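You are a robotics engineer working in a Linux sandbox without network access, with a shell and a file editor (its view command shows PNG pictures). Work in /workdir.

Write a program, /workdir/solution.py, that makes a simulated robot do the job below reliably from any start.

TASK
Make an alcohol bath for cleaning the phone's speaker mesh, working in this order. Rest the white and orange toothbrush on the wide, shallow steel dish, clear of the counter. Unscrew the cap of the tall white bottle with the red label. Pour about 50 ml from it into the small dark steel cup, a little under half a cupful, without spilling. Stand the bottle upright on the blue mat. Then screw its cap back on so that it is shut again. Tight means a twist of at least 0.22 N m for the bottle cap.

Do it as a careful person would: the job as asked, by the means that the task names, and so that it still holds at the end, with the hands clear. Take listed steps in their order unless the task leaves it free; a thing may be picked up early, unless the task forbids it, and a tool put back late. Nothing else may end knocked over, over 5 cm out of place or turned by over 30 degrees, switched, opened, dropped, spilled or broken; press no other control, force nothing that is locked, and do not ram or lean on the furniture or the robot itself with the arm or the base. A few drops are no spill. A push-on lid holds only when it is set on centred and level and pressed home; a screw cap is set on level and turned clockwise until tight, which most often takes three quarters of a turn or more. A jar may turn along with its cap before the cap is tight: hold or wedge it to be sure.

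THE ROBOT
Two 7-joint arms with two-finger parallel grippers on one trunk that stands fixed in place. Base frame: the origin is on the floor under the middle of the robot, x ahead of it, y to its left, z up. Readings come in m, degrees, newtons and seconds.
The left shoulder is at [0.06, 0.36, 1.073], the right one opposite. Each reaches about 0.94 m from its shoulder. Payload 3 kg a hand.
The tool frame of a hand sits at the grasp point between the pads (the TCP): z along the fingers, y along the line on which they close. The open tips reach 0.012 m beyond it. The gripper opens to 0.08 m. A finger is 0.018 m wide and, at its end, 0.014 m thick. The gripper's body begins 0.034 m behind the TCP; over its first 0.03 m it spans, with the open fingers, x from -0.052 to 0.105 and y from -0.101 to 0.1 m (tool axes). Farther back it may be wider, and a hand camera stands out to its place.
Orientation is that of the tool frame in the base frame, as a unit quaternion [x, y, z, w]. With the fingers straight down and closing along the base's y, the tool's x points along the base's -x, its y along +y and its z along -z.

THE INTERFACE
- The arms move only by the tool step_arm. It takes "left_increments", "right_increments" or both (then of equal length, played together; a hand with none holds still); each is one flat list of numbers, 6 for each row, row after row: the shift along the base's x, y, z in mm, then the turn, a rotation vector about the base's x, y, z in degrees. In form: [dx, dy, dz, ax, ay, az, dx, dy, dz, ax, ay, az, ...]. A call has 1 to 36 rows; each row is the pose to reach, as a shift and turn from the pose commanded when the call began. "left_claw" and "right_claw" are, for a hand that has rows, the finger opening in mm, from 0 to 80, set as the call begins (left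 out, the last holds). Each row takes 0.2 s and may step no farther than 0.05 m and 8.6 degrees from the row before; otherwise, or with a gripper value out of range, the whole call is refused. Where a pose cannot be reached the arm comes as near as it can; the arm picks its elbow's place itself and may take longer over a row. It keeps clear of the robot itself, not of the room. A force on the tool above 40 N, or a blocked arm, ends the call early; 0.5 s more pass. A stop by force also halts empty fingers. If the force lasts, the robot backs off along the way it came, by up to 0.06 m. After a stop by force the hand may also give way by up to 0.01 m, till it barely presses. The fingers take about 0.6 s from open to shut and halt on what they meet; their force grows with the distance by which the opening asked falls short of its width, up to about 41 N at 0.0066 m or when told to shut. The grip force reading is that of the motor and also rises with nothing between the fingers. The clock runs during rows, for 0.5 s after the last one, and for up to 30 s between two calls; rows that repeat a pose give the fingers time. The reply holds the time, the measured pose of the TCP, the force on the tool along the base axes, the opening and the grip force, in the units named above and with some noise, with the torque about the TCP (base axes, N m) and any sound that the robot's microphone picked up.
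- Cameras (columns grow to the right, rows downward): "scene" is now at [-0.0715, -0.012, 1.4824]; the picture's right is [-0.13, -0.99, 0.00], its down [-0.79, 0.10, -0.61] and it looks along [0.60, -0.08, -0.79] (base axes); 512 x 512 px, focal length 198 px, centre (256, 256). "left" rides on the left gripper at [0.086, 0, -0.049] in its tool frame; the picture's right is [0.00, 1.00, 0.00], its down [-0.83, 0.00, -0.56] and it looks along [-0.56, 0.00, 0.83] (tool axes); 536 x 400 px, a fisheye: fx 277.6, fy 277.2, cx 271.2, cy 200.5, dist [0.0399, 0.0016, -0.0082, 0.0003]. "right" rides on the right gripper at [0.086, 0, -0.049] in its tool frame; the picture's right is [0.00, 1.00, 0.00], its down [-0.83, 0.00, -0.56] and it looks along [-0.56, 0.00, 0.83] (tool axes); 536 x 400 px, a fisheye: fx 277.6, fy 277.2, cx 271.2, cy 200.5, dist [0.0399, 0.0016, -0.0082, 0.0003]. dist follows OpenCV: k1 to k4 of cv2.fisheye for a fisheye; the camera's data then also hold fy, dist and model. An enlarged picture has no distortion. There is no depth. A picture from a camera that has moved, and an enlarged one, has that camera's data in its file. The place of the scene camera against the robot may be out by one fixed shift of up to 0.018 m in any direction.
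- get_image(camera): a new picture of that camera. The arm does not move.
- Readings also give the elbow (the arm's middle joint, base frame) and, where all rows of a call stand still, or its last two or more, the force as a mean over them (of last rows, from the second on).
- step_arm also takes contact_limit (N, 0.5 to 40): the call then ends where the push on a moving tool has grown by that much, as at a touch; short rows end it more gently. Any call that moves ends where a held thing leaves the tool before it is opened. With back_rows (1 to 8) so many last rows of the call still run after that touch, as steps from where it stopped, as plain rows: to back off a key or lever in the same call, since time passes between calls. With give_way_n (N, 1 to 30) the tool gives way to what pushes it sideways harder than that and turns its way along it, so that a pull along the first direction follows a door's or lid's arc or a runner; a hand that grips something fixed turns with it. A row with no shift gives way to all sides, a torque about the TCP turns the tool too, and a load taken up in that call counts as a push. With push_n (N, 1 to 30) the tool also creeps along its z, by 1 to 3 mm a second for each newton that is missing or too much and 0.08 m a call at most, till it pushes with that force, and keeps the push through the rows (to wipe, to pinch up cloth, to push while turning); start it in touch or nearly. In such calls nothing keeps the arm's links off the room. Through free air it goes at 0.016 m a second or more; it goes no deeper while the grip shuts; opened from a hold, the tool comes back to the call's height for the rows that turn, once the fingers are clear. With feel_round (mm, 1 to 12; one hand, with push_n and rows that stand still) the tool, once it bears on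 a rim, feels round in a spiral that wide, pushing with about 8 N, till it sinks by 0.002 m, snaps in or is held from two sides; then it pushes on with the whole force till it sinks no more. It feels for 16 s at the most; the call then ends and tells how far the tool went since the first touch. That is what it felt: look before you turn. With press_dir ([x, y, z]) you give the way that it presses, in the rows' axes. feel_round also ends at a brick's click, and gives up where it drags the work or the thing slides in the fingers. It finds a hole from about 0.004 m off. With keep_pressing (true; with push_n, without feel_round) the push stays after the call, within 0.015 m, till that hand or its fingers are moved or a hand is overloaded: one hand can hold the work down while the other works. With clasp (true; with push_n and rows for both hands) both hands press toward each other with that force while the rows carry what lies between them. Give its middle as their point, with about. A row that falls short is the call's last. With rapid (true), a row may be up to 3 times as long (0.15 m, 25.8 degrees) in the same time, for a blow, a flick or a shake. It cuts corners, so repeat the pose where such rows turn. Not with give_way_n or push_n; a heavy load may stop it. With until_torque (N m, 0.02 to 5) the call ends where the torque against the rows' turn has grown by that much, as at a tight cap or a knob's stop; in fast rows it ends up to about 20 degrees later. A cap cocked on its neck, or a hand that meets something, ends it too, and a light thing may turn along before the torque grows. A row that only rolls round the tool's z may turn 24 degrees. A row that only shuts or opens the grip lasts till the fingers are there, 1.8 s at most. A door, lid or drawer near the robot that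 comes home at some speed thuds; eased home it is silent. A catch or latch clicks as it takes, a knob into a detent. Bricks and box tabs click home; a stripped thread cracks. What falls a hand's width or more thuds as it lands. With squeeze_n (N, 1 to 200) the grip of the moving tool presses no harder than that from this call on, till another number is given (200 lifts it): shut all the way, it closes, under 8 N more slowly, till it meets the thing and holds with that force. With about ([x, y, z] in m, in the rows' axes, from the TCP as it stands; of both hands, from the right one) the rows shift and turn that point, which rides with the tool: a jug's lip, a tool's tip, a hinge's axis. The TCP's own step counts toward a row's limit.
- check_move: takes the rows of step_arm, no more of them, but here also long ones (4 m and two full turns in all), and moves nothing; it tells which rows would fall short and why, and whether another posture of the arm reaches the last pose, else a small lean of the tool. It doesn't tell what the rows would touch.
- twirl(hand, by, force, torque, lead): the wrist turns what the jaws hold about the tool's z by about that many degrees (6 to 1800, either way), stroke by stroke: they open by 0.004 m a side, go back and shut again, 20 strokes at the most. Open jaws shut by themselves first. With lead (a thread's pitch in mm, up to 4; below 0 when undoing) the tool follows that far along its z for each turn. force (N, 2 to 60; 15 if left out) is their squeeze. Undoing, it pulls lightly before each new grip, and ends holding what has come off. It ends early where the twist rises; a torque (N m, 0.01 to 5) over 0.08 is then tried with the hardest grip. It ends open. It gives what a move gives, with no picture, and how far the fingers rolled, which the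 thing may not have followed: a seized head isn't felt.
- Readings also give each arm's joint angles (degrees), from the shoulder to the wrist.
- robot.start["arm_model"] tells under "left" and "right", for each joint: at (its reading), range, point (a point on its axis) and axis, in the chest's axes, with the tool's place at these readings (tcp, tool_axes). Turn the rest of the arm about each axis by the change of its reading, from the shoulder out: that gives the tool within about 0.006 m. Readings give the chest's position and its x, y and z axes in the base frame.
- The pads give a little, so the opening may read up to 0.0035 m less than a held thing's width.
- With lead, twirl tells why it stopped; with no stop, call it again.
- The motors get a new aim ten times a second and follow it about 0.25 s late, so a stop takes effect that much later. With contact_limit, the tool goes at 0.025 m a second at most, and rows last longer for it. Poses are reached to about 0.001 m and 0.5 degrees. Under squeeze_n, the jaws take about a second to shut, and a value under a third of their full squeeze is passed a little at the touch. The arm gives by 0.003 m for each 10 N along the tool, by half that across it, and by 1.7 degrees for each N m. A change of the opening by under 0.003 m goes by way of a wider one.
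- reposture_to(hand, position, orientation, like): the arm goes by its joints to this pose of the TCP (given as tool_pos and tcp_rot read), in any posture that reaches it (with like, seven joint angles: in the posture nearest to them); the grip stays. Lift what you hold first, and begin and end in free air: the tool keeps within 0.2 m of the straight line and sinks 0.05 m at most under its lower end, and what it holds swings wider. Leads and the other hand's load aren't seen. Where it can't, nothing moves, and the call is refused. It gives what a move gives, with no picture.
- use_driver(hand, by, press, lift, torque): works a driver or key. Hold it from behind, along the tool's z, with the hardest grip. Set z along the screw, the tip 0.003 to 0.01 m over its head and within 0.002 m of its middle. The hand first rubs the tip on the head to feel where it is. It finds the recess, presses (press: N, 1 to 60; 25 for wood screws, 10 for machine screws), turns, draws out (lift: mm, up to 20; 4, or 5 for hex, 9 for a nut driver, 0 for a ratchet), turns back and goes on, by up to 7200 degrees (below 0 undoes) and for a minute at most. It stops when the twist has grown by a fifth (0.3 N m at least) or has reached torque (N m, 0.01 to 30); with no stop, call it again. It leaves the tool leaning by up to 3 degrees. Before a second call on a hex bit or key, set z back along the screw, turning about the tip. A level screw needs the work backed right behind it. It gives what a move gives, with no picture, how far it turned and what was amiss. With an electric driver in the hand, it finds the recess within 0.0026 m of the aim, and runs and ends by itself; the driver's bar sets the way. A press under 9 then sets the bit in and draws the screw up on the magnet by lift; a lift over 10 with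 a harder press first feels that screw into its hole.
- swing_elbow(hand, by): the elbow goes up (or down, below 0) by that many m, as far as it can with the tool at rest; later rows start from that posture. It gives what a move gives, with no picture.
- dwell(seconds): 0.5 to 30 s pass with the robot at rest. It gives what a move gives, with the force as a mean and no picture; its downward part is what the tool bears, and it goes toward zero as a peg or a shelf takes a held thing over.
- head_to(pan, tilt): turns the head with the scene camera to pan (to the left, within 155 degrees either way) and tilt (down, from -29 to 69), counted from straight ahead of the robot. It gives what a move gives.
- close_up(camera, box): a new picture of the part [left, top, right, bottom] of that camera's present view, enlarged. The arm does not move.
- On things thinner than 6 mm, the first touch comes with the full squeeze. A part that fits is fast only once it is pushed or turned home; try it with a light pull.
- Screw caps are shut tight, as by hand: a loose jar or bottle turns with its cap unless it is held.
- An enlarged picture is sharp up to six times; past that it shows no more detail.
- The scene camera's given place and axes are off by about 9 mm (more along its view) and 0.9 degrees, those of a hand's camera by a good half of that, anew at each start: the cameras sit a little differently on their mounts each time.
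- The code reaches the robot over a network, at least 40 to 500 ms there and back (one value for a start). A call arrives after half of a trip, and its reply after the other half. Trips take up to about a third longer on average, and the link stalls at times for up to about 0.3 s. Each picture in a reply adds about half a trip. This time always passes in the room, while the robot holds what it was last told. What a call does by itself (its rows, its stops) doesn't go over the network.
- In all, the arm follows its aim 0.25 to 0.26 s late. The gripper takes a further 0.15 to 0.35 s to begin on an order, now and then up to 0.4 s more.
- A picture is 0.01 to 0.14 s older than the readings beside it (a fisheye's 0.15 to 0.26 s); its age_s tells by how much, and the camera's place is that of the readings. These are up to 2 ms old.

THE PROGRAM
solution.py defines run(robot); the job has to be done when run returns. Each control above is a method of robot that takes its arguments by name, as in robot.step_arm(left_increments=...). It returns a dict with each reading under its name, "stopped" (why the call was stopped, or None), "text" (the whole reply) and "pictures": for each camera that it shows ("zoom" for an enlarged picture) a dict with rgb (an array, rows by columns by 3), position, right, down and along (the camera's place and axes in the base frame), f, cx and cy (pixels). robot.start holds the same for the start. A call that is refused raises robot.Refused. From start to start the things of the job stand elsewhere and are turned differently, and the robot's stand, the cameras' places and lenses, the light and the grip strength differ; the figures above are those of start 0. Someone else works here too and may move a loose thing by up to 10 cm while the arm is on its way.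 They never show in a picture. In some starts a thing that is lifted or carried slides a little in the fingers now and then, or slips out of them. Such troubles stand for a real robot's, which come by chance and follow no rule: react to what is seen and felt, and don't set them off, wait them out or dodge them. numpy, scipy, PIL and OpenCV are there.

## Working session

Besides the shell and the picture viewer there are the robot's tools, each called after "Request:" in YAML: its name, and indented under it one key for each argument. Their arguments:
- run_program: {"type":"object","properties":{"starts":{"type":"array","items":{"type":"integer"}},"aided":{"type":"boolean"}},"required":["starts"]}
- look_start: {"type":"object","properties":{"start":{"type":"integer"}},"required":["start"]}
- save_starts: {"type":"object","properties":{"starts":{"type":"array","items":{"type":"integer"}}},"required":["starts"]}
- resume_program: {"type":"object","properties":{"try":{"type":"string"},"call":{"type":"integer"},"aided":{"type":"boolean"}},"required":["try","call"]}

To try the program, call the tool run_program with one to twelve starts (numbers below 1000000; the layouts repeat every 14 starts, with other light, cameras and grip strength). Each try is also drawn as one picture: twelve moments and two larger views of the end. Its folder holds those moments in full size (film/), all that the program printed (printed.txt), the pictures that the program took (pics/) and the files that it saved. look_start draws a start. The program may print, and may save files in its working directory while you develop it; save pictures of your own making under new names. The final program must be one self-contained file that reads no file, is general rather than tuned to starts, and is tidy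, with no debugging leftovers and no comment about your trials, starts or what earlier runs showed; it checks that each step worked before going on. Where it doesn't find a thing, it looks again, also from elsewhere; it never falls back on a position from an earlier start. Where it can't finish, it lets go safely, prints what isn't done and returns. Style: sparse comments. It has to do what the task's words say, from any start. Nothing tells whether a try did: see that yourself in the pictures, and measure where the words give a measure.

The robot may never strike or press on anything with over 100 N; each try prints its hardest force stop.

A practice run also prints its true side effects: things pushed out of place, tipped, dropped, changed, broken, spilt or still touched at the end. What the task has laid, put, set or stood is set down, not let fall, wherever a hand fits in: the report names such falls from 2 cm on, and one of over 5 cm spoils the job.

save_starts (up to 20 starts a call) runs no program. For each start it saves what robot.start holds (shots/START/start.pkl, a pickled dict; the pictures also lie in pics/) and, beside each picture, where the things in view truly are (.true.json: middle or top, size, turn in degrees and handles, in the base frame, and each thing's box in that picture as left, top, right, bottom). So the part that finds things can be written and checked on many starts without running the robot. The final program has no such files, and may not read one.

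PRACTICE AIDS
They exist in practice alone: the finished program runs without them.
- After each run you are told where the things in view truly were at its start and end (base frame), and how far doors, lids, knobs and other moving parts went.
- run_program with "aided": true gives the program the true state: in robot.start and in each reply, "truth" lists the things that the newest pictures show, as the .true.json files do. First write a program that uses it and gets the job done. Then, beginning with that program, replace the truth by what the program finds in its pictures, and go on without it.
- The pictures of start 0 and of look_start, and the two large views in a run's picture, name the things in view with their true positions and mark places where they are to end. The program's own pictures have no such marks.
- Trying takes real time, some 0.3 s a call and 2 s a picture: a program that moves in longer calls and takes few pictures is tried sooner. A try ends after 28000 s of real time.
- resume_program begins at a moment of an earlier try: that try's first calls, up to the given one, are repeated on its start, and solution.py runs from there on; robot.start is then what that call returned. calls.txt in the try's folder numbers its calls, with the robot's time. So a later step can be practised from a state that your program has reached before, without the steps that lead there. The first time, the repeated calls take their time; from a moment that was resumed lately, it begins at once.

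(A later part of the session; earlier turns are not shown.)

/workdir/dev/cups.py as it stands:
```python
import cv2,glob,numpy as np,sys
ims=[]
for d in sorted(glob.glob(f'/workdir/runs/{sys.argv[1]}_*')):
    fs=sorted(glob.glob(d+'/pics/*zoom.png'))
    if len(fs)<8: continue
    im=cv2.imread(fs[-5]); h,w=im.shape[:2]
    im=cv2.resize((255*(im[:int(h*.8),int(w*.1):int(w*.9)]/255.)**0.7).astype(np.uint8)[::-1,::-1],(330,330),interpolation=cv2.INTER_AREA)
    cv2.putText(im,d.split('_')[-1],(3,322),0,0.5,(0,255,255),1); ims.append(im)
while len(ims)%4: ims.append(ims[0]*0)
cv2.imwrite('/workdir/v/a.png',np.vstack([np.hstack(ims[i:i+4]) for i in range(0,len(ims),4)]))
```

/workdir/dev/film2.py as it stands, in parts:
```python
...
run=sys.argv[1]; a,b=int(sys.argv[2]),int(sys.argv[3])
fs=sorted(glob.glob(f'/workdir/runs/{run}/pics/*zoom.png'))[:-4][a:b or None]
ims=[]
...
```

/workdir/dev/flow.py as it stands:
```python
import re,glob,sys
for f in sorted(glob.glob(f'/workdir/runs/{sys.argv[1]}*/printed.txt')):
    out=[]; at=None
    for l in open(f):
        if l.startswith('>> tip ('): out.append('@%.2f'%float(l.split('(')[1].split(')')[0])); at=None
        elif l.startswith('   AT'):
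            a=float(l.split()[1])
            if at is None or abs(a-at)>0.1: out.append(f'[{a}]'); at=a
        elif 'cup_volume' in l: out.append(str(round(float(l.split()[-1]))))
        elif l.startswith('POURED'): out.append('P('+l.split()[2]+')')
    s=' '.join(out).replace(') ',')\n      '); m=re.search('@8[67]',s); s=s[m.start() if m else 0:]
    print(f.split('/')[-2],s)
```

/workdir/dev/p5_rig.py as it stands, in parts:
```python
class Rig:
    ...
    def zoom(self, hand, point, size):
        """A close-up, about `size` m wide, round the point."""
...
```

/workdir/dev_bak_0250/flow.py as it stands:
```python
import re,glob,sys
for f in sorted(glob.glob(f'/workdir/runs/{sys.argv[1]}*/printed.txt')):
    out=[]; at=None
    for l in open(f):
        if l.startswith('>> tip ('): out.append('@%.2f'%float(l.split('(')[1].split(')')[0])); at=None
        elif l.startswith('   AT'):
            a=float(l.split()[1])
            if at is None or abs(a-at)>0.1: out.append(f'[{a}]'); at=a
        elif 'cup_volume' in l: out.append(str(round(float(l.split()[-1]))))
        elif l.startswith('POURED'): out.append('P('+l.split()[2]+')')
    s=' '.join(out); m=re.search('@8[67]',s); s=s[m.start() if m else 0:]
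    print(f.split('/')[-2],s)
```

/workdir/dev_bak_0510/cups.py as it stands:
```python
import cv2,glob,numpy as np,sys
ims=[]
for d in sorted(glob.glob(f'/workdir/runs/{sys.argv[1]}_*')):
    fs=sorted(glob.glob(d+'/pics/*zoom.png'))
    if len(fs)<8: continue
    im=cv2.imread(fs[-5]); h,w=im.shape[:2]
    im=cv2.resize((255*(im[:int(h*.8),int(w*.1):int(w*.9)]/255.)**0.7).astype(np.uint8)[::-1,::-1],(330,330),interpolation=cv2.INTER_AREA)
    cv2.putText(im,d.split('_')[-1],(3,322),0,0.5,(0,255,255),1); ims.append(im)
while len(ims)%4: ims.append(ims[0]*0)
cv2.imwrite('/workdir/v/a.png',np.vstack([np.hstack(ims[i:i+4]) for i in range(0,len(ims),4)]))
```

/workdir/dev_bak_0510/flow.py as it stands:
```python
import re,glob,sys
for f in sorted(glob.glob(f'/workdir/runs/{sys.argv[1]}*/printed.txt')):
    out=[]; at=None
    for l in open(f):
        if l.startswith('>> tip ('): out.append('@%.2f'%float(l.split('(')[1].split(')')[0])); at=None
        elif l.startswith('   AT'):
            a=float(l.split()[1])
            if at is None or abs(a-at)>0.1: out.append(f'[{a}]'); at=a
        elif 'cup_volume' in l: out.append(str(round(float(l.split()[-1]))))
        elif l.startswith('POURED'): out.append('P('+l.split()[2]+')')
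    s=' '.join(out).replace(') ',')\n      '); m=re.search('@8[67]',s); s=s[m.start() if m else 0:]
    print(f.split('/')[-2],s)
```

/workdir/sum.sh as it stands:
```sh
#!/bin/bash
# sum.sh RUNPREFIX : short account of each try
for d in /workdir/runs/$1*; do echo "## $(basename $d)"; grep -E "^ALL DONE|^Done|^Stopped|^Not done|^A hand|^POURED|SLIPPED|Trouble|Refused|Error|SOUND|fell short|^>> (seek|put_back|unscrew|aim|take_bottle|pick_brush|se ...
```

Request:
run_program:
  starts: [200,201,202,203,204,205,206,207,208,209,210,211]
  aided: false

```text
start 200: the program ran to its end; ended at 750 s after 285 calls; force stops 0; side effects: none; picture: runs/028_start200/film.png
truly, at the start (base frame, m): toothbrush middle [0.506, 0.033, 0.809], turned -113.0 degrees; steel parts dish middle [0.8, 0.11, 0.821], turned -90.0 degrees; alcohol bottle middle [0.535, -0.125, 0.893], turned 84.0 degrees; steel rinse cup middle [0.517, -0.384, 0.826], turned -152.0 degrees; silicone repair mat middle [0.578, 0.137, 0.802], turned -90.0 degrees; bottle cap middle [0.535, -0.125, 0.98], turned 84.0 degrees; pry pick middle [0.571, 0.243, 0.802], turned -80.0 degrees; sim tray middle [0.671, 0.136, 0.803], turned -100.0 degrees; phone back cover middle [0.68, 0.223, 0.808], turned 94.0 degrees; pink swivel cap middle [0.705, 0.123, 0.808], turned to -0.0 degrees (shut 0.0, open 360.0); black wrapper middle [0.637, -0.199, 0.8]; pink screwdriver middle [0.698, 0.068, 0.806], turned 83.0 degrees; red lead middle [0.676, -0.298, 0.805]; microfibre cloth middle [0.637, -0.125, 0.805]; opened phone middle [0.519, 0.39, 0.811], turned -80.0 degrees; camera module middle [0.675, -0.149, 0.806], turned -115.0 degrees
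truly, at the end (base frame, m): toothbrush middle [0.832, 0.097, 0.837], turned 164.0 degrees; steel parts dish middle [0.8, 0.11, 0.821], turned -90.0 degrees; alcohol bottle middle [0.577, 0.136, 0.895], turned 101.0 degrees; steel rinse cup middle [0.517, -0.384, 0.826], turned -152.0 degrees; silicone repair mat middle [0.578, 0.137, 0.802], turned -90.0 degrees; bottle cap middle [0.577, 0.136, 0.982], turned 73.0 degrees; sim tray middle [0.671, 0.136, 0.803], turned -100.0 degrees; sim card middle [0.671, 0.137, 0.803], turned -101.0 degrees; pink screwdriver middle [0.698, 0.068, 0.806], turned 83.0 degrees; pink swivel cap middle [0.705, 0.123, 0.808], turned to -0.0 degrees (shut 0.0, open 360.0); pry pick middle [0.571, 0.243, 0.802], turned -80.0 degrees; glue tube middle [0.708, -0.049, 0.809], turned -165.0 degrees; tape roll middle [0.758, 0.004, 0.816], turned -31.0 degrees; phone back cover middle [0.68, 0.223, 0.808], turned 94.0 degrees; microfibre cloth middle [0.637, -0.125, 0.805]; opened phone middle [0.519, 0.39, 0.81], turned -80.0 degrees
truly, parts that move: pink swivel cap turns from 0 (shut) to 360 (open) degrees: -0 at the start, -0 to -0 on the way, -0 at the end
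================================================================================================================================================================================================================================================================================================================================================================================================================================================================================================================================================================================================================================================================================================================================================================================================================================================================================================================================================================================================================================================================================================================================================================================================================================================================================================================================================================================================================================================================================================================================================================================================================================================================================================================================================================================================================================================================================================================================================================================================================================================================================================================================================================================================================================================================================================================================================================================================================================================================================================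===================================================================================================

start 201: the program ran to its end; ended at 616 s after 230 calls; force stops 0; side effects: none; picture: runs/028_start201/film.png
truly, at the start (base frame, m): toothbrush middle [0.456, 0.033, 0.809], turned -113.0 degrees; steel parts dish middle [0.75, 0.11, 0.821], turned -90.0 degrees; alcohol bottle middle [0.467, -0.353, 0.893], turned -1.0 degrees; steel rinse cup middle [0.57, -0.446, 0.826], turned 126.0 degrees; silicone repair mat middle [0.528, 0.137, 0.802], turned -90.0 degrees; bottle cap middle [0.467, -0.353, 0.98], turned -1.0 degrees; main board middle [0.5, -0.53, 0.801], turned -78.0 degrees; pliers middle [0.5, -0.658, 0.808], turned -10.0 degrees; pink screwdriver middle [0.648, 0.068, 0.806], turned 83.0 degrees; tape roll middle [0.708, 0.004, 0.816], turned -31.0 degrees; glue tube middle [0.658, -0.049, 0.809], turned -165.0 degrees; pink swivel cap middle [0.655, 0.123, 0.808], turned to -0.0 degrees (shut 0.0, open 360.0); sim tray middle [0.621, 0.136, 0.803], turned -100.0 degrees; red lead middle [0.626, -0.298, 0.805]; microfibre cloth middle [0.588, -0.124, 0.805]; battery pack middle [0.676, -0.326, 0.815], turned -37.0 degrees
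truly, at the end (base frame, m): toothbrush middle [0.789, 0.093, 0.839], turned 163.0 degrees; steel parts dish middle [0.75, 0.11, 0.821], turned -90.0 degrees; alcohol bottle middle [0.522, 0.139, 0.895], turned 37.0 degrees; steel rinse cup middle [0.57, -0.446, 0.826], turned 126.0 degrees; silicone repair mat middle [0.528, 0.137, 0.802], turned -90.0 degrees; bottle cap middle [0.522, 0.139, 0.982], turned 9.0 degrees; sim tray middle [0.621, 0.136, 0.803], turned -100.0 degrees; sim card middle [0.621, 0.137, 0.803], turned -101.0 degrees; pink screwdriver middle [0.648, 0.068, 0.806], turned 83.0 degrees; pink swivel cap middle [0.655, 0.123, 0.808], turned to 0.0 degrees (shut 0.0, open 360.0); pry pick middle [0.521, 0.243, 0.802], turned -80.0 degrees; glue tube middle [0.658, -0.049, 0.809], turned -165.0 degrees; tape roll middle [0.708, 0.004, 0.816], turned -31.0 degrees; phone back cover middle [0.63, 0.223, 0.808], turned 94.0 degrees; microfibre cloth middle [0.588, -0.124, 0.805]; old battery middle [0.64, -0.132, 0.802], turned -124.0 degrees
truly, parts that move: pink swivel cap turns from 0 (shut) to 360 (open) degrees: -0 at the start, -0 to -0 on the way, 0 at the end
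================================================================================================================================================================================================================================================================================================================================================================================================================================================================================================================================================================================================================================================================================================================================================================================================================================================================================================================================================================================================================================================================================================================================================================================================================================================================================================================================================================================================================================================================================================================================================================================================================================================================================================================================================================================================================================================================================================================================================================================================================================================================================================================================================================================================================================================================================================================================================================================================================================================================================================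===================================================================================================

start 202: the program ran to its end; ended at 698 s after 270 calls; force stops 0; side effects: none; picture: runs/028_start202/film.png
truly, at the start (base frame, m): toothbrush middle [0.506, -0.017, 0.809], turned -113.0 degrees; steel parts dish middle [0.8, 0.06, 0.821], turned -90.0 degrees; alcohol bottle middle [0.553, -0.226, 0.893], turned 9.0 degrees; steel rinse cup middle [0.56, -0.355, 0.826], turned -60.0 degrees; silicone repair mat middle [0.578, 0.087, 0.802], turned -90.0 degrees; bottle cap middle [0.553, -0.226, 0.98], turned 9.0 degrees; speaker mesh middle [0.56, -0.355, 0.805], turned -60.0 degrees; red lead middle [0.676, -0.348, 0.805]; battery pack middle [0.726, -0.376, 0.815], turned -37.0 degrees; black wrapper middle [0.637, -0.249, 0.8]; short lead middle [0.732, -0.333, 0.803]; main board middle [0.55, -0.58, 0.801], turned -78.0 degrees; camera module middle [0.675, -0.199, 0.806], turned -115.0 degrees; pry pick middle [0.571, 0.193, 0.802], turned -80.0 degrees; teal phone middle [0.756, -0.264, 0.806], turned -89.0 degrees; microfibre cloth middle [0.637, -0.174, 0.805]
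truly, at the end (base frame, m): toothbrush middle [0.831, 0.048, 0.836], turned 161.0 degrees; steel parts dish middle [0.8, 0.06, 0.821], turned -90.0 degrees; alcohol bottle middle [0.577, 0.082, 0.895], turned 40.0 degrees; steel rinse cup middle [0.56, -0.355, 0.826], turned -60.0 degrees; silicone repair mat middle [0.578, 0.087, 0.802], turned -90.0 degrees; bottle cap middle [0.577, 0.082, 0.982], turned -165.0 degrees; sim tray middle [0.671, 0.086, 0.803], turned -100.0 degrees; pink screwdriver middle [0.698, 0.018, 0.806], turned 83.0 degrees; sim card middle [0.671, 0.087, 0.803], turned -101.0 degrees; pink swivel cap middle [0.705, 0.073, 0.808], turned to -0.0 degrees (shut 0.0, open 360.0); glue tube middle [0.708, -0.099, 0.809], turned -165.0 degrees; pry pick middle [0.571, 0.193, 0.802], turned -80.0 degrees; tape roll middle [0.758, -0.046, 0.816], turned -31.0 degrees; phone back cover middle [0.68, 0.173, 0.808], turned 94.0 degrees; microfibre cloth middle [0.637, -0.174, 0.805]; opened phone middle [0.519, 0.34, 0.81], turned -80.0 degrees
truly, parts that move: pink swivel cap turns from 0 (shut) to 360 (open) degrees: -0 at the start, -0 to -0 on the way, -0 at the end; green swivel cap turns from 0 (shut) to 360 (open) degrees: 0 at the start, 0 to 0 on the way, 0 at the end
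================================================================================================================================================================================================================================================================================================================================================================================================================================================================================================================================================================================================================================================================================================================================================================================================================================================================================================================================================================================================================================================================================================================================================================================================================================================================================================================================================================================================================================================================================================================================================================================================================================================================================================================================================================================================================================================================================================================================================================================================================================================================================================================================================================================================================================================================================================================================================================================================================================================================================================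===================================================================================================

start 203: the program ran to its end; ended at 754 s after 308 calls; force stops 0; side effects: none; picture: runs/028_start203/film.png
truly, at the start (base frame, m): toothbrush middle [0.506, -0.017, 0.809], turned -113.0 degrees; steel parts dish middle [0.8, 0.06, 0.821], turned -90.0 degrees; alcohol bottle middle [0.501, -0.328, 0.893], turned 71.0 degrees; steel rinse cup middle [0.594, -0.492, 0.826], turned -153.0 degrees; silicone repair mat middle [0.578, 0.087, 0.802], turned -90.0 degrees; bottle cap middle [0.501, -0.328, 0.98], turned 71.0 degrees; pry pick middle [0.571, 0.193, 0.802], turned -80.0 degrees; sim tray middle [0.671, 0.086, 0.803], turned -100.0 degrees
truly, at the end (base frame, m): toothbrush middle [0.841, 0.044, 0.839], turned 161.0 degrees; steel parts dish middle [0.8, 0.06, 0.821], turned -90.0 degrees; alcohol bottle middle [0.579, 0.089, 0.895], turned 101.0 degrees; steel rinse cup middle [0.594, -0.492, 0.826], turned -153.0 degrees; silicone repair mat middle [0.578, 0.087, 0.802], turned -90.0 degrees; bottle cap middle [0.579, 0.089, 0.982], turned 76.0 degrees; sim tray middle [0.671, 0.086, 0.803], turned -99.0 degrees; sim card middle [0.671, 0.087, 0.803], turned -101.0 degrees; pink screwdriver middle [0.698, 0.018, 0.806], turned 83.0 degrees; pink swivel cap middle [0.705, 0.073, 0.808], turned to 0.0 degrees (shut 0.0, open 360.0); pry pick middle [0.571, 0.193, 0.802], turned -80.0 degrees; glue tube middle [0.708, -0.099, 0.809], turned -165.0 degrees; tape roll middle [0.758, -0.046, 0.816], turned -31.0 degrees; phone back cover middle [0.68, 0.173, 0.808], turned 94.0 degrees; microfibre cloth middle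 [0.638, -0.174, 0.805]; opened phone middle [0.519, 0.34, 0.81], turned -80.0 degrees
truly, parts that move: pink swivel cap turns from 0 (shut) to 360 (open) degrees: -0 at the start, -0 to -0 on the way, 0 at the end; red swivel cap turns from 0 (shut) to 360 (open) degrees: 0.1 at the start, 0.1 to 0.1 on the way, 0.1 at the end; green swivel cap turns from 0 (shut) to 360 (open) degrees: 0 at the start, 0 to 0 on the way, 0 at the end
===================================================================================================================================================================================================================================================================================================================================================================================================================================================================================================================================================================================================================================================================================================================================================================================================================================================================================================================================================================================================================================================================================================================================================================================================================================================================================================================================================================================================================================================================================================================================================================================================================================================================================================================================================================================================================================================================================================================================================================================================================================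================================================================================================================================================================================================================================================================================================================================================================================================================================================================================================================================================================

start 204: the program ran to its end; ended at 625 s after 256 calls; force stops 0; side effects: none; picture: runs/028_start204/film.png
truly, at the start (base frame, m): toothbrush middle [0.506, 0.033, 0.809], turned -113.0 degrees; steel parts dish middle [0.8, 0.11, 0.821], turned -90.0 degrees; alcohol bottle middle [0.516, -0.173, 0.893], turned -114.0 degrees; steel rinse cup middle [0.494, -0.304, 0.826], turned 15.0 degrees; silicone repair mat middle [0.578, 0.137, 0.802], turned -90.0 degrees; bottle cap middle [0.516, -0.173, 0.98], turned -114.0 degrees; sim tray middle [0.671, 0.136, 0.803], turned -100.0 degrees; sim card middle [0.671, 0.137, 0.803], turned -101.0 degrees; pink swivel cap middle [0.705, 0.123, 0.808], turned to -0.0 degrees (shut 0.0, open 360.0); pink screwdriver middle [0.698, 0.068, 0.806], turned 83.0 degrees; phone back cover middle [0.68, 0.223, 0.808], turned 94.0 degrees; speaker mesh middle [0.494, -0.304, 0.805], turned 15.0 degrees; tape roll middle [0.758, 0.004, 0.816], turned -31.0 degrees; pry pick middle [0.571, 0.243, 0.802], turned -80.0 degrees; glue tube middle [0.708, -0.049, 0.809], turned -165.0 degrees; red lead middle [0.676, -0.298, 0.805]
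truly, at the end (base frame, m): toothbrush middle [0.826, 0.1, 0.835], turned 166.0 degrees; steel parts dish middle [0.8, 0.11, 0.821], turned -90.0 degrees; alcohol bottle middle [0.58, 0.133, 0.895], turned -97.0 degrees; steel rinse cup middle [0.494, -0.304, 0.826], turned 15.0 degrees; silicone repair mat middle [0.578, 0.137, 0.802], turned -90.0 degrees; bottle cap middle [0.58, 0.133, 0.982], turned -137.0 degrees; sim tray middle [0.672, 0.136, 0.803], turned -100.0 degrees; pink screwdriver middle [0.698, 0.068, 0.806], turned 83.0 degrees; sim card middle [0.671, 0.137, 0.803], turned -101.0 degrees; pink swivel cap middle [0.705, 0.123, 0.808], turned to 0.0 degrees (shut 0.0, open 360.0); glue tube middle [0.708, -0.049, 0.809], turned -165.0 degrees; pry pick middle [0.572, 0.243, 0.802], turned -80.0 degrees; tape roll middle [0.758, 0.004, 0.816], turned -31.0 degrees; phone back cover middle [0.68, 0.223, 0.808], turned 94.0 degrees; microfibre cloth middle [0.637, -0.125, 0.805]; old battery middle [0.69, -0.132, 0.802], turned -124.0 degrees
truly, parts that move: pink swivel cap turns from 0 (shut) to 360 (open) degrees: -0 at the start, -0 to -0 on the way, 0 at the end
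================================================================================================================================================================================================================================================================================================================================================================================================================================================================================================================================================================================================================================================================================================================================================================================================================================================================================================================================================================================================================================================================================================================================================================================================================================================================================================================================================================================================================================================================================================================================================================================================================================================================================================================================================================================================================================================================================================================================================================================================================================================================================================================================================================================================================================================================================================================================================================================================================================================================================================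===================================================================================================

start 205: the program ran to its end; ended at 586 s after 245 calls; force stops 0; side effects: none; picture: runs/028_start205/film.png
truly, at the start (base frame, m): toothbrush middle [0.556, 0.033, 0.809], turned -113.0 degrees; steel parts dish middle [0.85, 0.11, 0.821], turned -90.0 degrees; alcohol bottle middle [0.571, -0.182, 0.893], turned 39.0 degrees; steel rinse cup middle [0.588, -0.412, 0.826], turned -75.0 degrees; silicone repair mat middle [0.628, 0.137, 0.802], turned -90.0 degrees; bottle cap middle [0.571, -0.182, 0.98], turned 39.0 degrees; sim tray middle [0.721, 0.136, 0.803], turned -100.0 degrees; pink swivel cap middle [0.755, 0.123, 0.808], turned to -0.0 degrees (shut 0.0, open 360.0); pry pick middle [0.621, 0.243, 0.802], turned -80.0 degrees; phone back cover middle [0.73, 0.223, 0.808], turned 94.0 degrees; pink screwdriver middle [0.748, 0.068, 0.806], turned 83.0 degrees; tape roll middle [0.808, 0.004, 0.816], turned -31.0 degrees; black wrapper middle [0.687, -0.199, 0.8]; red lead middle [0.726, -0.298, 0.805]; glue tube middle [0.758, -0.049, 0.809], turned -165.0 degrees; main board middle [0.6, -0.53, 0.801], turned -78.0 degrees
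truly, at the end (base frame, m): toothbrush middle [0.883, 0.097, 0.837], turned 166.0 degrees; steel parts dish middle [0.85, 0.11, 0.821], turned -90.0 degrees; alcohol bottle middle [0.627, 0.137, 0.895], turned 71.0 degrees; steel rinse cup middle [0.588, -0.412, 0.826], turned -75.0 degrees; silicone repair mat middle [0.628, 0.137, 0.802], turned -90.0 degrees; bottle cap middle [0.627, 0.137, 0.982], turned -129.0 degrees; sim tray middle [0.721, 0.136, 0.803], turned -100.0 degrees; sim card middle [0.721, 0.137, 0.803], turned -101.0 degrees; pink screwdriver middle [0.748, 0.068, 0.806], turned 83.0 degrees; pink swivel cap middle [0.755, 0.123, 0.808], turned to -0.0 degrees (shut 0.0, open 360.0); pry pick middle [0.621, 0.243, 0.802], turned -80.0 degrees; glue tube middle [0.758, -0.049, 0.809], turned -165.0 degrees; tape roll middle [0.808, 0.004, 0.816], turned -31.0 degrees; phone back cover middle [0.73, 0.223, 0.808], turned 94.0 degrees; microfibre cloth middle [0.688, -0.124, 0.805]; opened phone middle [0.569, 0.39, 0.81], turned -80.0 degrees
truly, parts that move: pink swivel cap turns from 0 (shut) to 360 (open) degrees: -0 at the start, -0 to -0 on the way, -0 at the end
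================================================================================================================================================================================================================================================================================================================================================================================================================================================================================================================================================================================================================================================================================================================================================================================================================================================================================================================================================================================================================================================================================================================================================================================================================================================================================================================================================================================================================================================================================================================================================================================================================================================================================================================================================================================================================================================================================================================================================================================================================================================================================================================================================================================================================================================================================================================================================================================================================================================================================================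===================================================================================================

start 206: the program ran to its end; ended at 660 s after 252 calls; force stops 0; side effects: none; picture: runs/028_start206/film.png
truly, at the start (base frame, m): toothbrush middle [0.556, 0.033, 0.809], turned -113.0 degrees; steel parts dish middle [0.85, 0.11, 0.821], turned -90.0 degrees; alcohol bottle middle [0.597, -0.227, 0.893], turned 112.0 degrees; steel rinse cup middle [0.538, -0.451, 0.826], turned 113.0 degrees; silicone repair mat middle [0.628, 0.137, 0.802], turned -90.0 degrees; bottle cap middle [0.597, -0.227, 0.98], turned 112.0 degrees; pry pick middle [0.621, 0.243, 0.802], turned -80.0 degrees; speaker mesh middle [0.538, -0.451, 0.805], turned 113.0 degrees; sim tray middle [0.721, 0.136, 0.803], turned -100.0 degrees; red lead middle [0.726, -0.298, 0.805]; phone back cover middle [0.73, 0.223, 0.808], turned 94.0 degrees; opened phone middle [0.569, 0.39, 0.811], turned -80.0 degrees; pink swivel cap middle [0.755, 0.123, 0.808], turned to -0.0 degrees (shut 0.0, open 360.0); pink screwdriver middle [0.748, 0.068, 0.806], turned 83.0 degrees; main board middle [0.6, -0.53, 0.801], turned -78.0 degrees; battery pack middle [0.776, -0.326, 0.815], turned -37.0 degrees
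truly, at the end (base frame, m): toothbrush middle [0.881, 0.102, 0.837], turned 167.0 degrees; steel parts dish middle [0.85, 0.11, 0.821], turned -90.0 degrees; alcohol bottle middle [0.628, 0.137, 0.895], turned 143.0 degrees; steel rinse cup middle [0.538, -0.451, 0.826], turned 113.0 degrees; silicone repair mat middle [0.628, 0.137, 0.802], turned -90.0 degrees; bottle cap middle [0.628, 0.137, 0.982], turned -57.0 degrees; sim tray middle [0.721, 0.136, 0.803], turned -100.0 degrees; pink screwdriver middle [0.748, 0.068, 0.806], turned 83.0 degrees; sim card middle [0.721, 0.137, 0.803], turned -101.0 degrees; pink swivel cap middle [0.755, 0.123, 0.808], turned to -0.0 degrees (shut 0.0, open 360.0); glue tube middle [0.758, -0.049, 0.809], turned -165.0 degrees; pry pick middle [0.621, 0.243, 0.802], turned -80.0 degrees; tape roll middle [0.808, 0.004, 0.816], turned -31.0 degrees; phone back cover middle [0.73, 0.223, 0.808], turned 94.0 degrees; microfibre cloth middle [0.688, -0.124, 0.805]; opened phone middle [0.569, 0.39, 0.81], turned -80.0 degrees
truly, parts that move: pink swivel cap turns from 0 (shut) to 360 (open) degrees: -0 at the start, -0 to -0 on the way, -0 at the end
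================================================================================================================================================================================================================================================================================================================================================================================================================================================================================================================================================================================================================================================================================================================================================================================================================================================================================================================================================================================================================================================================================================================================================================================================================================================================================================================================================================================================================================================================================================================================================================================================================================================================================================================================================================================================================================================================================================================================================================================================================================================================================================================================================================================================================================================================================================================================================================================================================================================================================================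===================================================================================================

start 207: the program ran to its end; ended at 642 s after 270 calls; force stops 0; side effects: none; picture: runs/028_start207/film.png
truly, at the start (base frame, m): toothbrush middle [0.506, -0.017, 0.809], turned -113.0 degrees; steel parts dish middle [0.8, 0.06, 0.821], turned -90.0 degrees; alcohol bottle middle [0.549, -0.292, 0.893], turned -131.0 degrees; steel rinse cup middle [0.655, -0.516, 0.826], turned 70.0 degrees; silicone repair mat middle [0.578, 0.087, 0.802], turned -90.0 degrees; bottle cap middle [0.549, -0.292, 0.98], turned -131.0 degrees; main board middle [0.55, -0.58, 0.801], turned -78.0 degrees; black wrapper middle [0.637, -0.249, 0.8]
truly, at the end (base frame, m): toothbrush middle [0.832, 0.052, 0.837], turned 161.0 degrees; steel parts dish middle [0.8, 0.06, 0.821], turned -90.0 degrees; alcohol bottle middle [0.578, 0.084, 0.895], turned -105.0 degrees; steel rinse cup middle [0.655, -0.516, 0.826], turned 70.0 degrees; silicone repair mat middle [0.578, 0.087, 0.802], turned -90.0 degrees; bottle cap middle [0.578, 0.084, 0.982], turned 49.0 degrees; sim tray middle [0.671, 0.086, 0.803], turned -100.0 degrees; pink screwdriver middle [0.698, 0.018, 0.806], turned 83.0 degrees; sim card middle [0.671, 0.087, 0.803], turned -101.0 degrees; pink swivel cap middle [0.705, 0.073, 0.808], turned to 0.0 degrees (shut 0.0, open 360.0); glue tube middle [0.708, -0.099, 0.809], turned -165.0 degrees; pry pick middle [0.571, 0.193, 0.802], turned -80.0 degrees; tape roll middle [0.758, -0.046, 0.816], turned -31.0 degrees; phone back cover middle [0.68, 0.173, 0.808], turned 94.0 degrees; microfibre cloth middle [0.637, -0.175,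 0.805]; opened phone middle [0.519, 0.34, 0.809], turned -80.0 degrees
truly, parts that move: pink swivel cap turns from 0 (shut) to 360 (open) degrees: -0 at the start, -0 to -0 on the way, 0 at the end; third left small parts cabinet drawer slides from 0 (shut) to 125 (open) mm: 0 at the start, 0 to 0 on the way, 0 at the end; second left small parts cabinet drawer slides from 0 (shut) to 125 (open) mm: 0 at the start, 0 to 0 on the way, 0 at the end
=====================================================================================================================================================================================================================================================================================================================================================================================================================================================================================================================================================================================================================================================================================================================================================================================================================================================================================================================================================================================================================================================================================================================================================================================================================================================================================================================================================================================================================================================================================================================================================================================================================================================================================================================================================================================================================================================================================================================================================================================================================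==============================================================================================================================================================================================================================================================================================================================================================================================================================================================================================================================================================================

start 208: the program ran to its end; ended at 684 s after 252 calls; force stops 0; side effects: none; picture: runs/028_start208/film.png
truly, at the start (base frame, m): toothbrush middle [0.506, 0.033, 0.809], turned -113.0 degrees; steel parts dish middle [0.8, 0.11, 0.821], turned -90.0 degrees; alcohol bottle middle [0.517, -0.193, 0.893], turned -111.0 degrees; steel rinse cup middle [0.59, -0.432, 0.826], turned 87.0 degrees; silicone repair mat middle [0.578, 0.137, 0.802], turned -90.0 degrees; bottle cap middle [0.517, -0.193, 0.98], turned -111.0 degrees; sim tray middle [0.671, 0.136, 0.803], turned -100.0 degrees; pink swivel cap middle [0.705, 0.123, 0.808], turned to -0.0 degrees (shut 0.0, open 360.0); pink screwdriver middle [0.698, 0.068, 0.806], turned 83.0 degrees; pry pick middle [0.571, 0.243, 0.802], turned -80.0 degrees; phone back cover middle [0.68, 0.223, 0.808], turned 94.0 degrees; tape roll middle [0.758, 0.004, 0.816], turned -31.0 degrees; glue tube middle [0.708, -0.049, 0.809], turned -165.0 degrees; microfibre cloth middle [0.638, -0.124, 0.805]; red lead middle [0.676, -0.298, 0.805]; opened phone middle [0.519, 0.39, 0.811], turned -80.0 degrees
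truly, at the end (base frame, m): toothbrush middle [0.839, 0.097, 0.839], turned 164.0 degrees; steel parts dish middle [0.8, 0.11, 0.821], turned -90.0 degrees; alcohol bottle middle [0.579, 0.141, 0.895], turned -93.0 degrees; steel rinse cup middle [0.59, -0.432, 0.826], turned 87.0 degrees; silicone repair mat middle [0.577, 0.137, 0.802], turned -90.0 degrees; bottle cap middle [0.579, 0.141, 0.982], turned -120.0 degrees; sim tray middle [0.671, 0.136, 0.803], turned -100.0 degrees; sim card middle [0.671, 0.137, 0.803], turned -101.0 degrees; pink screwdriver middle [0.698, 0.068, 0.806], turned 83.0 degrees; pink swivel cap middle [0.705, 0.123, 0.808], turned to -0.0 degrees (shut 0.0, open 360.0); glue tube middle [0.708, -0.049, 0.809], turned -165.0 degrees; pry pick middle [0.571, 0.243, 0.802], turned -80.0 degrees; tape roll middle [0.758, 0.004, 0.816], turned -31.0 degrees; phone back cover middle [0.68, 0.223, 0.808], turned 94.0 degrees; microfibre cloth middle [0.638, -0.124, 0.805]; old battery middle [0.69, -0.132, 0.802], turned -124.0 degrees
truly, parts that move: pink swivel cap turns from 0 (shut) to 360 (open) degrees: -0 at the start, -0 to -0 on the way, -0 at the end
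================================================================================================================================================================================================================================================================================================================================================================================================================================================================================================================================================================================================================================================================================================================================================================================================================================================================================================================================================================================================================================================================================================================================================================================================================================================================================================================================================================================================================================================================================================================================================================================================================================================================================================================================================================================================================================================================================================================================================================================================================================================================================================================================================================================================================================================================================================================================================================================================================================================================================================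===================================================================================================

start 209: the program ran to its end; ended at 677 s after 267 calls; force stops 0; side effects: none; picture: runs/028_start209/film.png
truly, at the start (base frame, m): toothbrush middle [0.456, 0.033, 0.809], turned -113.0 degrees; steel parts dish middle [0.75, 0.11, 0.821], turned -90.0 degrees; alcohol bottle middle [0.495, -0.188, 0.893], turned 132.0 degrees; steel rinse cup middle [0.521, -0.449, 0.826], turned 175.0 degrees; silicone repair mat middle [0.528, 0.137, 0.802], turned -90.0 degrees; bottle cap middle [0.495, -0.188, 0.98], turned 132.0 degrees; speaker mesh middle [0.521, -0.449, 0.805], turned 175.0 degrees; main board middle [0.5, -0.53, 0.801], turned -78.0 degrees; red lead middle [0.626, -0.298, 0.805]; battery pack middle [0.676, -0.326, 0.815], turned -37.0 degrees; short lead middle [0.682, -0.283, 0.803]; black wrapper middle [0.587, -0.199, 0.8]; pliers middle [0.5, -0.658, 0.808], turned -10.0 degrees; teal phone middle [0.706, -0.214, 0.806], turned -89.0 degrees; pink screwdriver middle [0.648, 0.068, 0.806], turned 83.0 degrees; sim tray middle [0.621, 0.136, 0.803], turned -100.0 degrees
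truly, at the end (base frame, m): toothbrush middle [0.782, 0.097, 0.837], turned 164.0 degrees; steel parts dish middle [0.75, 0.11, 0.821], turned -90.0 degrees; alcohol bottle middle [0.529, 0.133, 0.895], turned 152.0 degrees; steel rinse cup middle [0.521, -0.449, 0.826], turned 175.0 degrees; silicone repair mat middle [0.528, 0.137, 0.802], turned -90.0 degrees; bottle cap middle [0.529, 0.133, 0.982], turned 125.0 degrees; sim tray middle [0.621, 0.136, 0.803], turned -99.0 degrees; sim card middle [0.621, 0.137, 0.803], turned -101.0 degrees; pink screwdriver middle [0.648, 0.068, 0.806], turned 83.0 degrees; pink swivel cap middle [0.655, 0.123, 0.808], turned to 0.0 degrees (shut 0.0, open 360.0); pry pick middle [0.521, 0.243, 0.802], turned -80.0 degrees; glue tube middle [0.658, -0.049, 0.809], turned -165.0 degrees; phone back cover middle [0.63, 0.223, 0.808], turned 94.0 degrees; tape roll middle [0.708, 0.004, 0.816], turned -31.0 degrees; microfibre cloth middle [0.588, -0.124, 0.805]; old battery middle [0.64, -0.132, 0.802], turned -124.0 degrees
truly, parts that move: pink swivel cap turns from 0 (shut) to 360 (open) degrees: -0 at the start, -0 to -0 on the way, 0 at the end
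================================================================================================================================================================================================================================================================================================================================================================================================================================================================================================================================================================================================================================================================================================================================================================================================================================================================================================================================================================================================================================================================================================================================================================================================================================================================================================================================================================================================================================================================================================================================================================================================================================================================================================================================================================================================================================================================================================================================================================================================================================================================================================================================================================================================================================================================================================================================================================================================================================================================================================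===================================================================================================

start 210: the program ran to its end; ended at 602 s after 227 calls; force stops 0; side effects: none; picture: runs/028_start210/film.png
truly, at the start (base frame, m): toothbrush middle [0.556, 0.033, 0.809], turned -113.0 degrees; steel parts dish middle [0.85, 0.11, 0.821], turned -90.0 degrees; alcohol bottle middle [0.545, -0.196, 0.893], turned -27.0 degrees; steel rinse cup middle [0.573, -0.346, 0.826], turned -151.0 degrees; silicone repair mat middle [0.628, 0.137, 0.802], turned -90.0 degrees; bottle cap middle [0.545, -0.196, 0.98], turned -27.0 degrees; sim tray middle [0.721, 0.136, 0.803], turned -100.0 degrees; pink swivel cap middle [0.755, 0.123, 0.808], turned to -0.0 degrees (shut 0.0, open 360.0); pink screwdriver middle [0.748, 0.068, 0.806], turned 83.0 degrees; pry pick middle [0.621, 0.243, 0.802], turned -80.0 degrees; phone back cover middle [0.73, 0.223, 0.808], turned 94.0 degrees; tape roll middle [0.808, 0.004, 0.816], turned -31.0 degrees; glue tube middle [0.758, -0.049, 0.809], turned -165.0 degrees; microfibre cloth middle [0.688, -0.124, 0.805]; old battery middle [0.74, -0.132, 0.802], turned -124.0 degrees; used display pouch middle [0.668, 0.387, 0.806], turned 169.0 degrees
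truly, at the end (base frame, m): toothbrush middle [0.876, 0.096, 0.836], turned 166.0 degrees; steel parts dish middle [0.85, 0.11, 0.821], turned -90.0 degrees; alcohol bottle middle [0.628, 0.138, 0.895], turned -2.0 degrees; steel rinse cup middle [0.573, -0.346, 0.826], turned -151.0 degrees; silicone repair mat middle [0.628, 0.137, 0.802], turned -90.0 degrees; bottle cap middle [0.628, 0.138, 0.982], turned 153.0 degrees; sim tray middle [0.721, 0.136, 0.803], turned -99.0 degrees; sim card middle [0.721, 0.137, 0.803], turned -101.0 degrees; pink screwdriver middle [0.748, 0.068, 0.806], turned 83.0 degrees; pink swivel cap middle [0.755, 0.123, 0.808], turned to 0.0 degrees (shut 0.0, open 360.0); pry pick middle [0.621, 0.243, 0.802], turned -80.0 degrees; glue tube middle [0.758, -0.049, 0.809], turned -165.0 degrees; tape roll middle [0.808, 0.004, 0.816], turned -31.0 degrees; phone back cover middle [0.73, 0.223, 0.808], turned 94.0 degrees; microfibre cloth middle [0.688, -0.124, 0.805]; opened phone middle [0.569, 0.39, 0.81], turned -80.0 degrees
truly, parts that move: pink swivel cap turns from 0 (shut) to 360 (open) degrees: -0 at the start, -0 to -0 on the way, 0 at the end
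================================================================================================================================================================================================================================================================================================================================================================================================================================================================================================================================================================================================================================================================================================================================================================================================================================================================================================================================================================================================================================================================================================================================================================================================================================================================================================================================================================================================================================================================================================================================================================================================================================================================================================================================================================================================================================================================================================================================================================================================================================================================================================================================================================================================================================================================================================================================================================================================================================================================================================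===================================================================================================

start 211: the program ran to its end; ended at 613 s after 228 calls; force stops 0; side effects: none; picture: runs/028_start211/film.png
truly, at the start (base frame, m): toothbrush middle [0.506, 0.033, 0.809], turned -113.0 degrees; steel parts dish middle [0.8, 0.11, 0.821], turned -90.0 degrees; alcohol bottle middle [0.487, -0.173, 0.893], turned -174.0 degrees; steel rinse cup middle [0.53, -0.338, 0.826], turned 124.0 degrees; silicone repair mat middle [0.578, 0.137, 0.802], turned -90.0 degrees; bottle cap middle [0.487, -0.173, 0.98], turned -174.0 degrees; pry pick middle [0.571, 0.243, 0.802], turned -80.0 degrees; black wrapper middle [0.637, -0.199, 0.8]; sim tray middle [0.671, 0.136, 0.803], turned -100.0 degrees; microfibre cloth middle [0.637, -0.125, 0.805]; pink screwdriver middle [0.698, 0.068, 0.806], turned 83.0 degrees; red lead middle [0.676, -0.298, 0.805]; pink swivel cap middle [0.705, 0.123, 0.808], turned to -0.0 degrees (shut 0.0, open 360.0); camera module middle [0.675, -0.149, 0.806], turned -115.0 degrees; phone back cover middle [0.68, 0.223, 0.808], turned 94.0 degrees; glue tube middle [0.708, -0.049, 0.809], turned -165.0 degrees
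truly, at the end (base frame, m): toothbrush middle [0.839, 0.096, 0.839], turned 164.0 degrees; steel parts dish middle [0.8, 0.11, 0.821], turned -90.0 degrees; alcohol bottle middle [0.576, 0.135, 0.895], turned -158.0 degrees; steel rinse cup middle [0.53, -0.338, 0.826], turned 124.0 degrees; silicone repair mat middle [0.578, 0.137, 0.802], turned -90.0 degrees; bottle cap middle [0.576, 0.135, 0.982], turned -6.0 degrees; sim tray middle [0.671, 0.136, 0.803], turned -100.0 degrees; pink screwdriver middle [0.698, 0.068, 0.806], turned 83.0 degrees; sim card middle [0.671, 0.137, 0.803], turned -101.0 degrees; pink swivel cap middle [0.705, 0.123, 0.808], turned to 0.0 degrees (shut 0.0, open 360.0); pry pick middle [0.571, 0.243, 0.802], turned -80.0 degrees; glue tube middle [0.708, -0.049, 0.809], turned -165.0 degrees; tape roll middle [0.758, 0.004, 0.816], turned -31.0 degrees; phone back cover middle [0.68, 0.223, 0.808], turned 94.0 degrees; microfibre cloth middle [0.637, -0.125, 0.805]; opened phone middle [0.519, 0.39, 0.81], turned -80.0 degrees
truly, parts that move: pink swivel cap turns from 0 (shut) to 360 (open) degrees: -0 at the start, -0 to -0 on the way, 0 at the end
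================================================================================================================================================================================================================================================================================================================================================================================================================================================================================================================================================================================================================================================================================================================================================================================================================================================================================================================================================================================================================================================================================================================================================================================================================================================================================================================================================================================================================================================================================================================================================================================================================================================================================================================================================================================================================================================================================================================================================================================================================================================================================================================================================================================================================================================================================================================================================================================================================================================================================================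===================================================================================================
```

```bash
cd /workdir; python3 dev/flow.py 028 | cut -c1-400; W=90 ./sum.sh 028; python3 dev/cups.py 028
```

```text
028_start200 @87.00 [86.94] 0 0 @88.20 [88.22] 9 7 13 22 16 14 14 @84.20 [84.27] 24 P(31.8)
      @89.10 [89.05] 31 20 37 35 31 38 41 41 @85.10 [85.45] 41 P(38.3)
      @89.50 [88.83] 43 43 43 @89.90 [90.43] 54 @85.90 [85.8] 57 P(58.4)
028_start201 @87.00 [87.03] 1 1 @88.20 [88.09] 7 9 10 10 @84.20 [84.54] 20 P(21.4)
      @89.10 [89.15] 27 32 35 37 39 41 42 43 @89.50 [89.65] 46 48 51 @85.50 [85.66] 52 P(53.9)
028_start202 @87.00 [86.89] 0 2 4 9 10 10 @83.00 [83.02] 10 P(14.9)
      @87.90 [87.74] 13 16 19 21 23 24 26 27 @83.90 [84.16] 29 P(30.5)
      @88.75 [88.5] 31 33 35 37 38 40 41 43 @84.75 [85.18] 43 P(31.8)
      @89.15 [88.83] 45 46 48 49 @85.15 [85.41] 50 P(48.7)
028_start203 @87.00 [87.04] 2 0 2 @83.00 [83.13] 6 P(9.7)
      @87.90 [87.58] 11 13 14 14 @83.90 [84.28] 15 P(12.3)
      @88.80 [88.89] 27 34 39 43 46 48 48 @84.80 [84.69] 49 P(47.4)
028_start204 @87.00 [86.52] 0 0 @88.20 [88.66] 12 16 26 22 37 28 35 34 @84.20 [84.52] 36 P(33.8)
      @88.76 [88.39] 35 37 36 @89.32 [89.25] 37 40 43 42 43 @89.72 [89.9] 48 55 @85.72 [85.91] 48 P(53.2)
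028_start205 @87.00 [87.22] 0 0 @88.20 [88.62] 9 17 19 24 26 24 @84.20 [84.05] 30 P(36.4)
      @88.98 [88.79] 24 33 32 @89.69 [90.01] 40 47 53 @85.69 [85.82] 57 P(57.1)
028_start206 @87.00 [86.87] 0 0 @88.20 [88.24] 6 12 13 10 @84.20 [84.29] 16 P(12.3)
      @89.10 [88.84] 19 27 27 33 27 30 34 35 @85.10 [85.55] 36 P(46.1)
      @89.66 [89.08] 40 40 41 @90.06 [90.22] 53 @86.06 [86.2] 54 P(55.2)
028_start207 @87.00 [87.17] 1 1 1 @83.00 [83.04] 0 P(4.5)
      @87.90 [88.09] 7 11 13 13 @83.90 [84.24] 15 P(26.6)
      @88.80 [88.14] 13 15 14 @84.80 [85.34] 16 P(31.8)
      @89.70 [89.54] 25 34 40 41 41 @90.10 [89.8] 46 48 47 @86.10 [86.54] 49 P(53.9)
028_start208 @87.00 [86.79] 0 0 @88.20 [88.18] 10 10 11 @84.20 [84.66] 21 P(20.1)
      @89.10 [88.92] 27 31 35 37 38 40 41 42 @89.50 [89.52] 46 48 51 @85.50 [85.51] 52 P(46.8)
028_start209 @87.00 [86.89] 0 0 @88.20 [88.2] 9 11 20 63 @84.20 [84.26] 14 P(7.8)
      @88.20 [88.6] 24 16 30 25 40 25 23 36 @84.20 [84.05] 37 P(29.9)
      @88.71 [88.64] 38 40 41 41 @89.11 [89.02] 44 45 46 @85.11 [85.5] 48 P(39.6)
028_start210 @87.00 [86.85] 0 0 @88.20 [87.83] 0 1 @89.40 [89.72] 17 26 40 46 48 50 @85.40 [85.7] 51 P(47.4)
028_start211 @87.00 [87.26] 0 0 @88.20 [88.04] 7 10 11 12 @84.20 [84.12] 14 P(20.8)
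      @89.10 [89.06] 20 23 34 32 32 @89.83 [89.76] 41 49 @85.83 [86.5] 49 P(51.3)
## 028_start200
pick_brush;put_brush;take_bottle;unscrew; -441.0 off; SLIPPED the bottle kept sliding in the fingers;put_back;aim (81.0000);POURED 23.9 31.8 2.46 88.2;POURED 40.9 38.3 2.46 89.1;POURED 57.1 58.4 2.46 89.9;seat_cap; , tilt: [-3.2, 42.7]; sank; 232.0 tight;Done: the cup holds about 57 ml.;
115/0 75/0 121/0 75/0 82/0 89/0 
## 028_start201
pick_brush;put_brush;take_bottle;unscrew; -431.0 off;aim (81.0000);POURED 20.3 21.4 2.45 88.2;POURED 52.1 53.9 2.45 89.5;seat_cap; sank; 222.0 tight;Done: the cup holds about 52 ml.;
115/0 75/0 
## 028_start202
pick_brush;put_brush;take_bottle;unscrew; -271.0 off;aim (81.0000);POURED 10.3 14.9 2.41 87.0;POURED 28.7 30.5 2.41 87.9;POURED 43.3 31.8 2.41 88.75;POURED 50.2 48.7 2.41 89.15;seat_cap; 262.0 tight;Done: the cup holds about 50 ml.;
115/0 76/0 
## 028_start203
pick_brush;put_brush;take_bottle;seek (right,bottle); SLIPPED the bottle kept sliding in the fingers;put_back;unscrew; -441.0 off;aim (81.0000); SLIPPED the bottle kept sliding in the fingers;put_back;aim (81.0000);POURED 6.3 9.7 2.42 87.0;POURED 15.0 12.3 2.42 87.9;POURED 48.9 47.4 2.42 88.8;seat_cap; sank; 262.0 tight;Done: the cup holds about 49 ml.;
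68/0 73/0 69/0 75/0 82/0 91/0 
## 028_start204
pick_brush;put_brush;take_bottle;unscrew; -441.0 off;aim (81.0000);POURED 36.0 33.8 2.41 88.2;POURED 48.3 53.2 2.41 89.72;seat_cap; sank; 261.0 tight;Done: the cup holds about 48 ml.;
113/0 74/0 
## 028_start205
pick_brush;put_brush;take_bottle;unscrew; -271.0 off;aim (81.0000);POURED 30.5 36.4 2.42 88.2;POURED 57.1 57.1 2.42 89.69;seat_cap; 252.0 tight;Done: the cup holds about 57 ml.;
74/0 
## 028_start206
pick_brush;put_brush;take_bottle;unscrew; -271.0 off;aim (81.0000);POURED 16.2 12.3 2.42 88.2;POURED 36.0 46.1 2.42 89.1;POURED 54.0 55.2 2.42 90.06;seat_cap; sank; 232.0 tight;Done: the cup holds about 54 ml.;
114/0 74/0 
## 028_start207
pick_brush;put_brush;take_bottle;unscrew; -271.0 off;aim (81.0000);POURED 0.0 4.5 2.45 87.0;POURED 15.0 26.6 2.45 87.9;POURED 16.2 31.8 2.45 88.8;POURED 48.9 53.9 2.45 90.1;seat_cap; sank; 232.0 tight;Done: the cup holds about 49 ml.;
76/0 83/0 
## 028_start208
pick_brush;put_brush;take_bottle;unscrew; -441.0 off;aim (81.0000);POURED 20.9 20.1 2.41 88.2;POURED 52.1 46.8 2.41 89.5;seat_cap; sank; 284.0 tight;Done: the cup holds about 52 ml.;
93/0 77/0 
## 028_start209
pick_brush;put_brush;take_bottle;unscrew; -441.0 off;aim (81.0000);POURED 13.8 7.8 2.4 88.2;POURED 37.2 29.9 2.4 88.2;POURED 47.7 39.6 2.4 89.11;seat_cap; sank; 222.0 tight;Done: the cup holds about 48 ml.;
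75/0 
## 028_start210
pick_brush;put_brush;take_bottle;unscrew; -271.0 off;aim (81.0000);POURED 51.4 47.4 2.42 89.4;seat_cap; sank; 252.0 tight;Done: the cup holds about 51 ml.;
115/0 74/0 
## 028_start211
pick_brush;put_brush;take_bottle;unscrew; -291.0 off;aim (81.0000);POURED 14.4 20.8 2.44 88.2;POURED 48.9 51.3 2.44 89.83;seat_cap; sank; 222.0 tight;Done: the cup holds about 49 ml.;
114/0 74/0 
```

View /workdir/v/a.png

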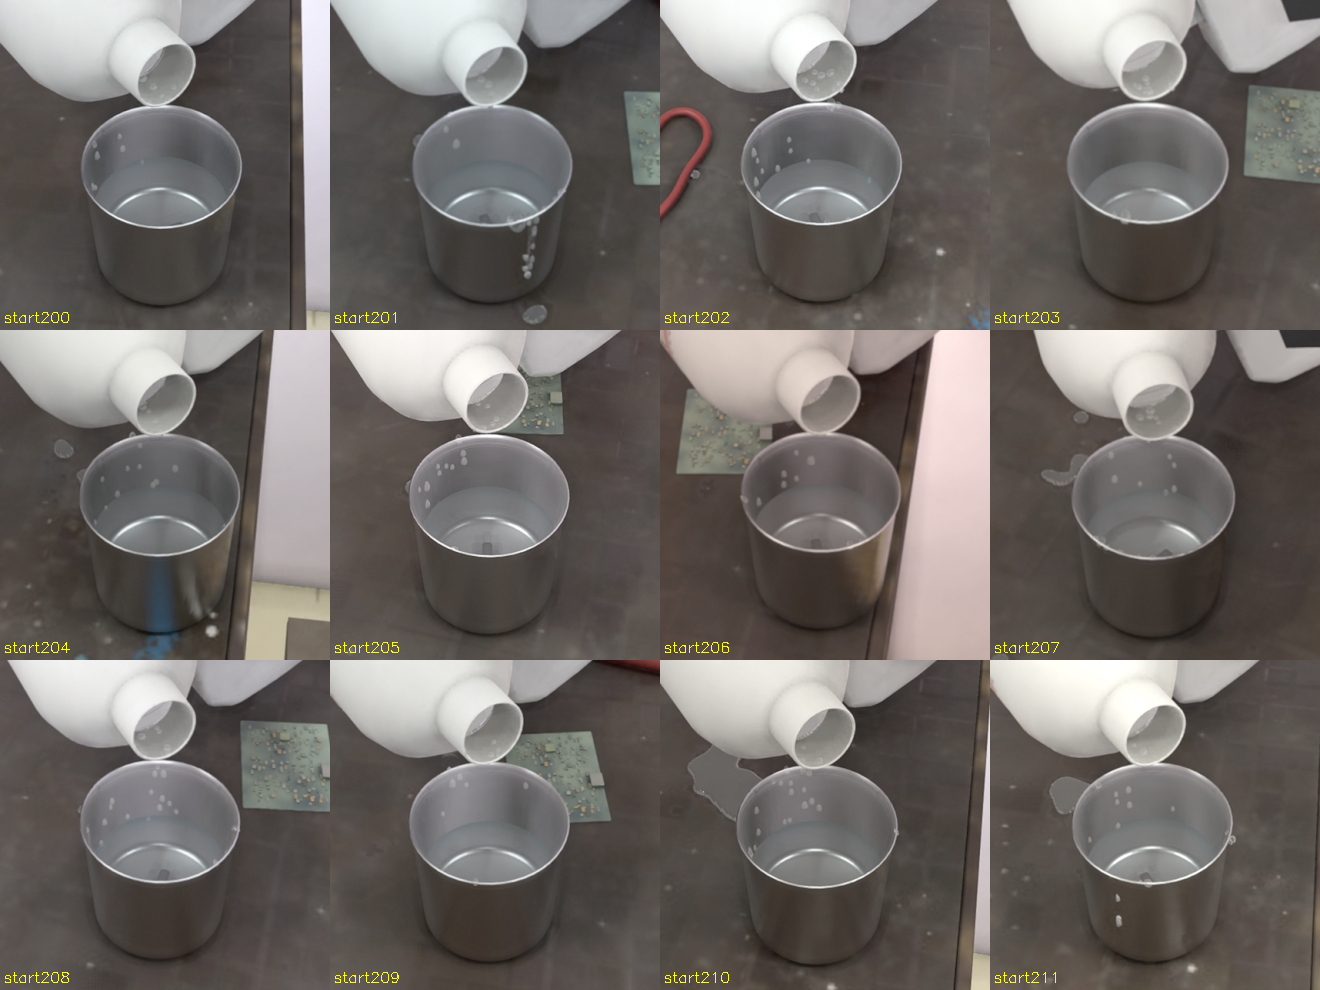

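```bash
cd /workdir && python3 - <<'E'
import cv2,glob,numpy as np
ims=[]
for run,a in (('028_start210',-8),('028_start211',-8)):
    fs=sorted(glob.glob(f'runs/{run}/pics/*zoom.png'))[:-4][a:]
    for f in fs:
        im=cv2.imread(f); h,w=im.shape[:2]; im=im[::-1,::-1][int(h*.2):int(h*.85),int(w*.1):int(w*.75)]; im=cv2.resize(im,(340,340),interpolation=cv2.INTER_AREA)
        im=(255*(im/255.)**0.7).astype(np.uint8); cv2.putText(im,run[-3:]+' '+f[-12:-9],(3,335),0,0.45,(0,255,255),1); ims.append(im)
cv2.imwrite('v/b.png',np.vstack([np.hstack(ims[i:i+4]) for i in range(0,len(ims),4)]))
E
```

```text
(no output)
```

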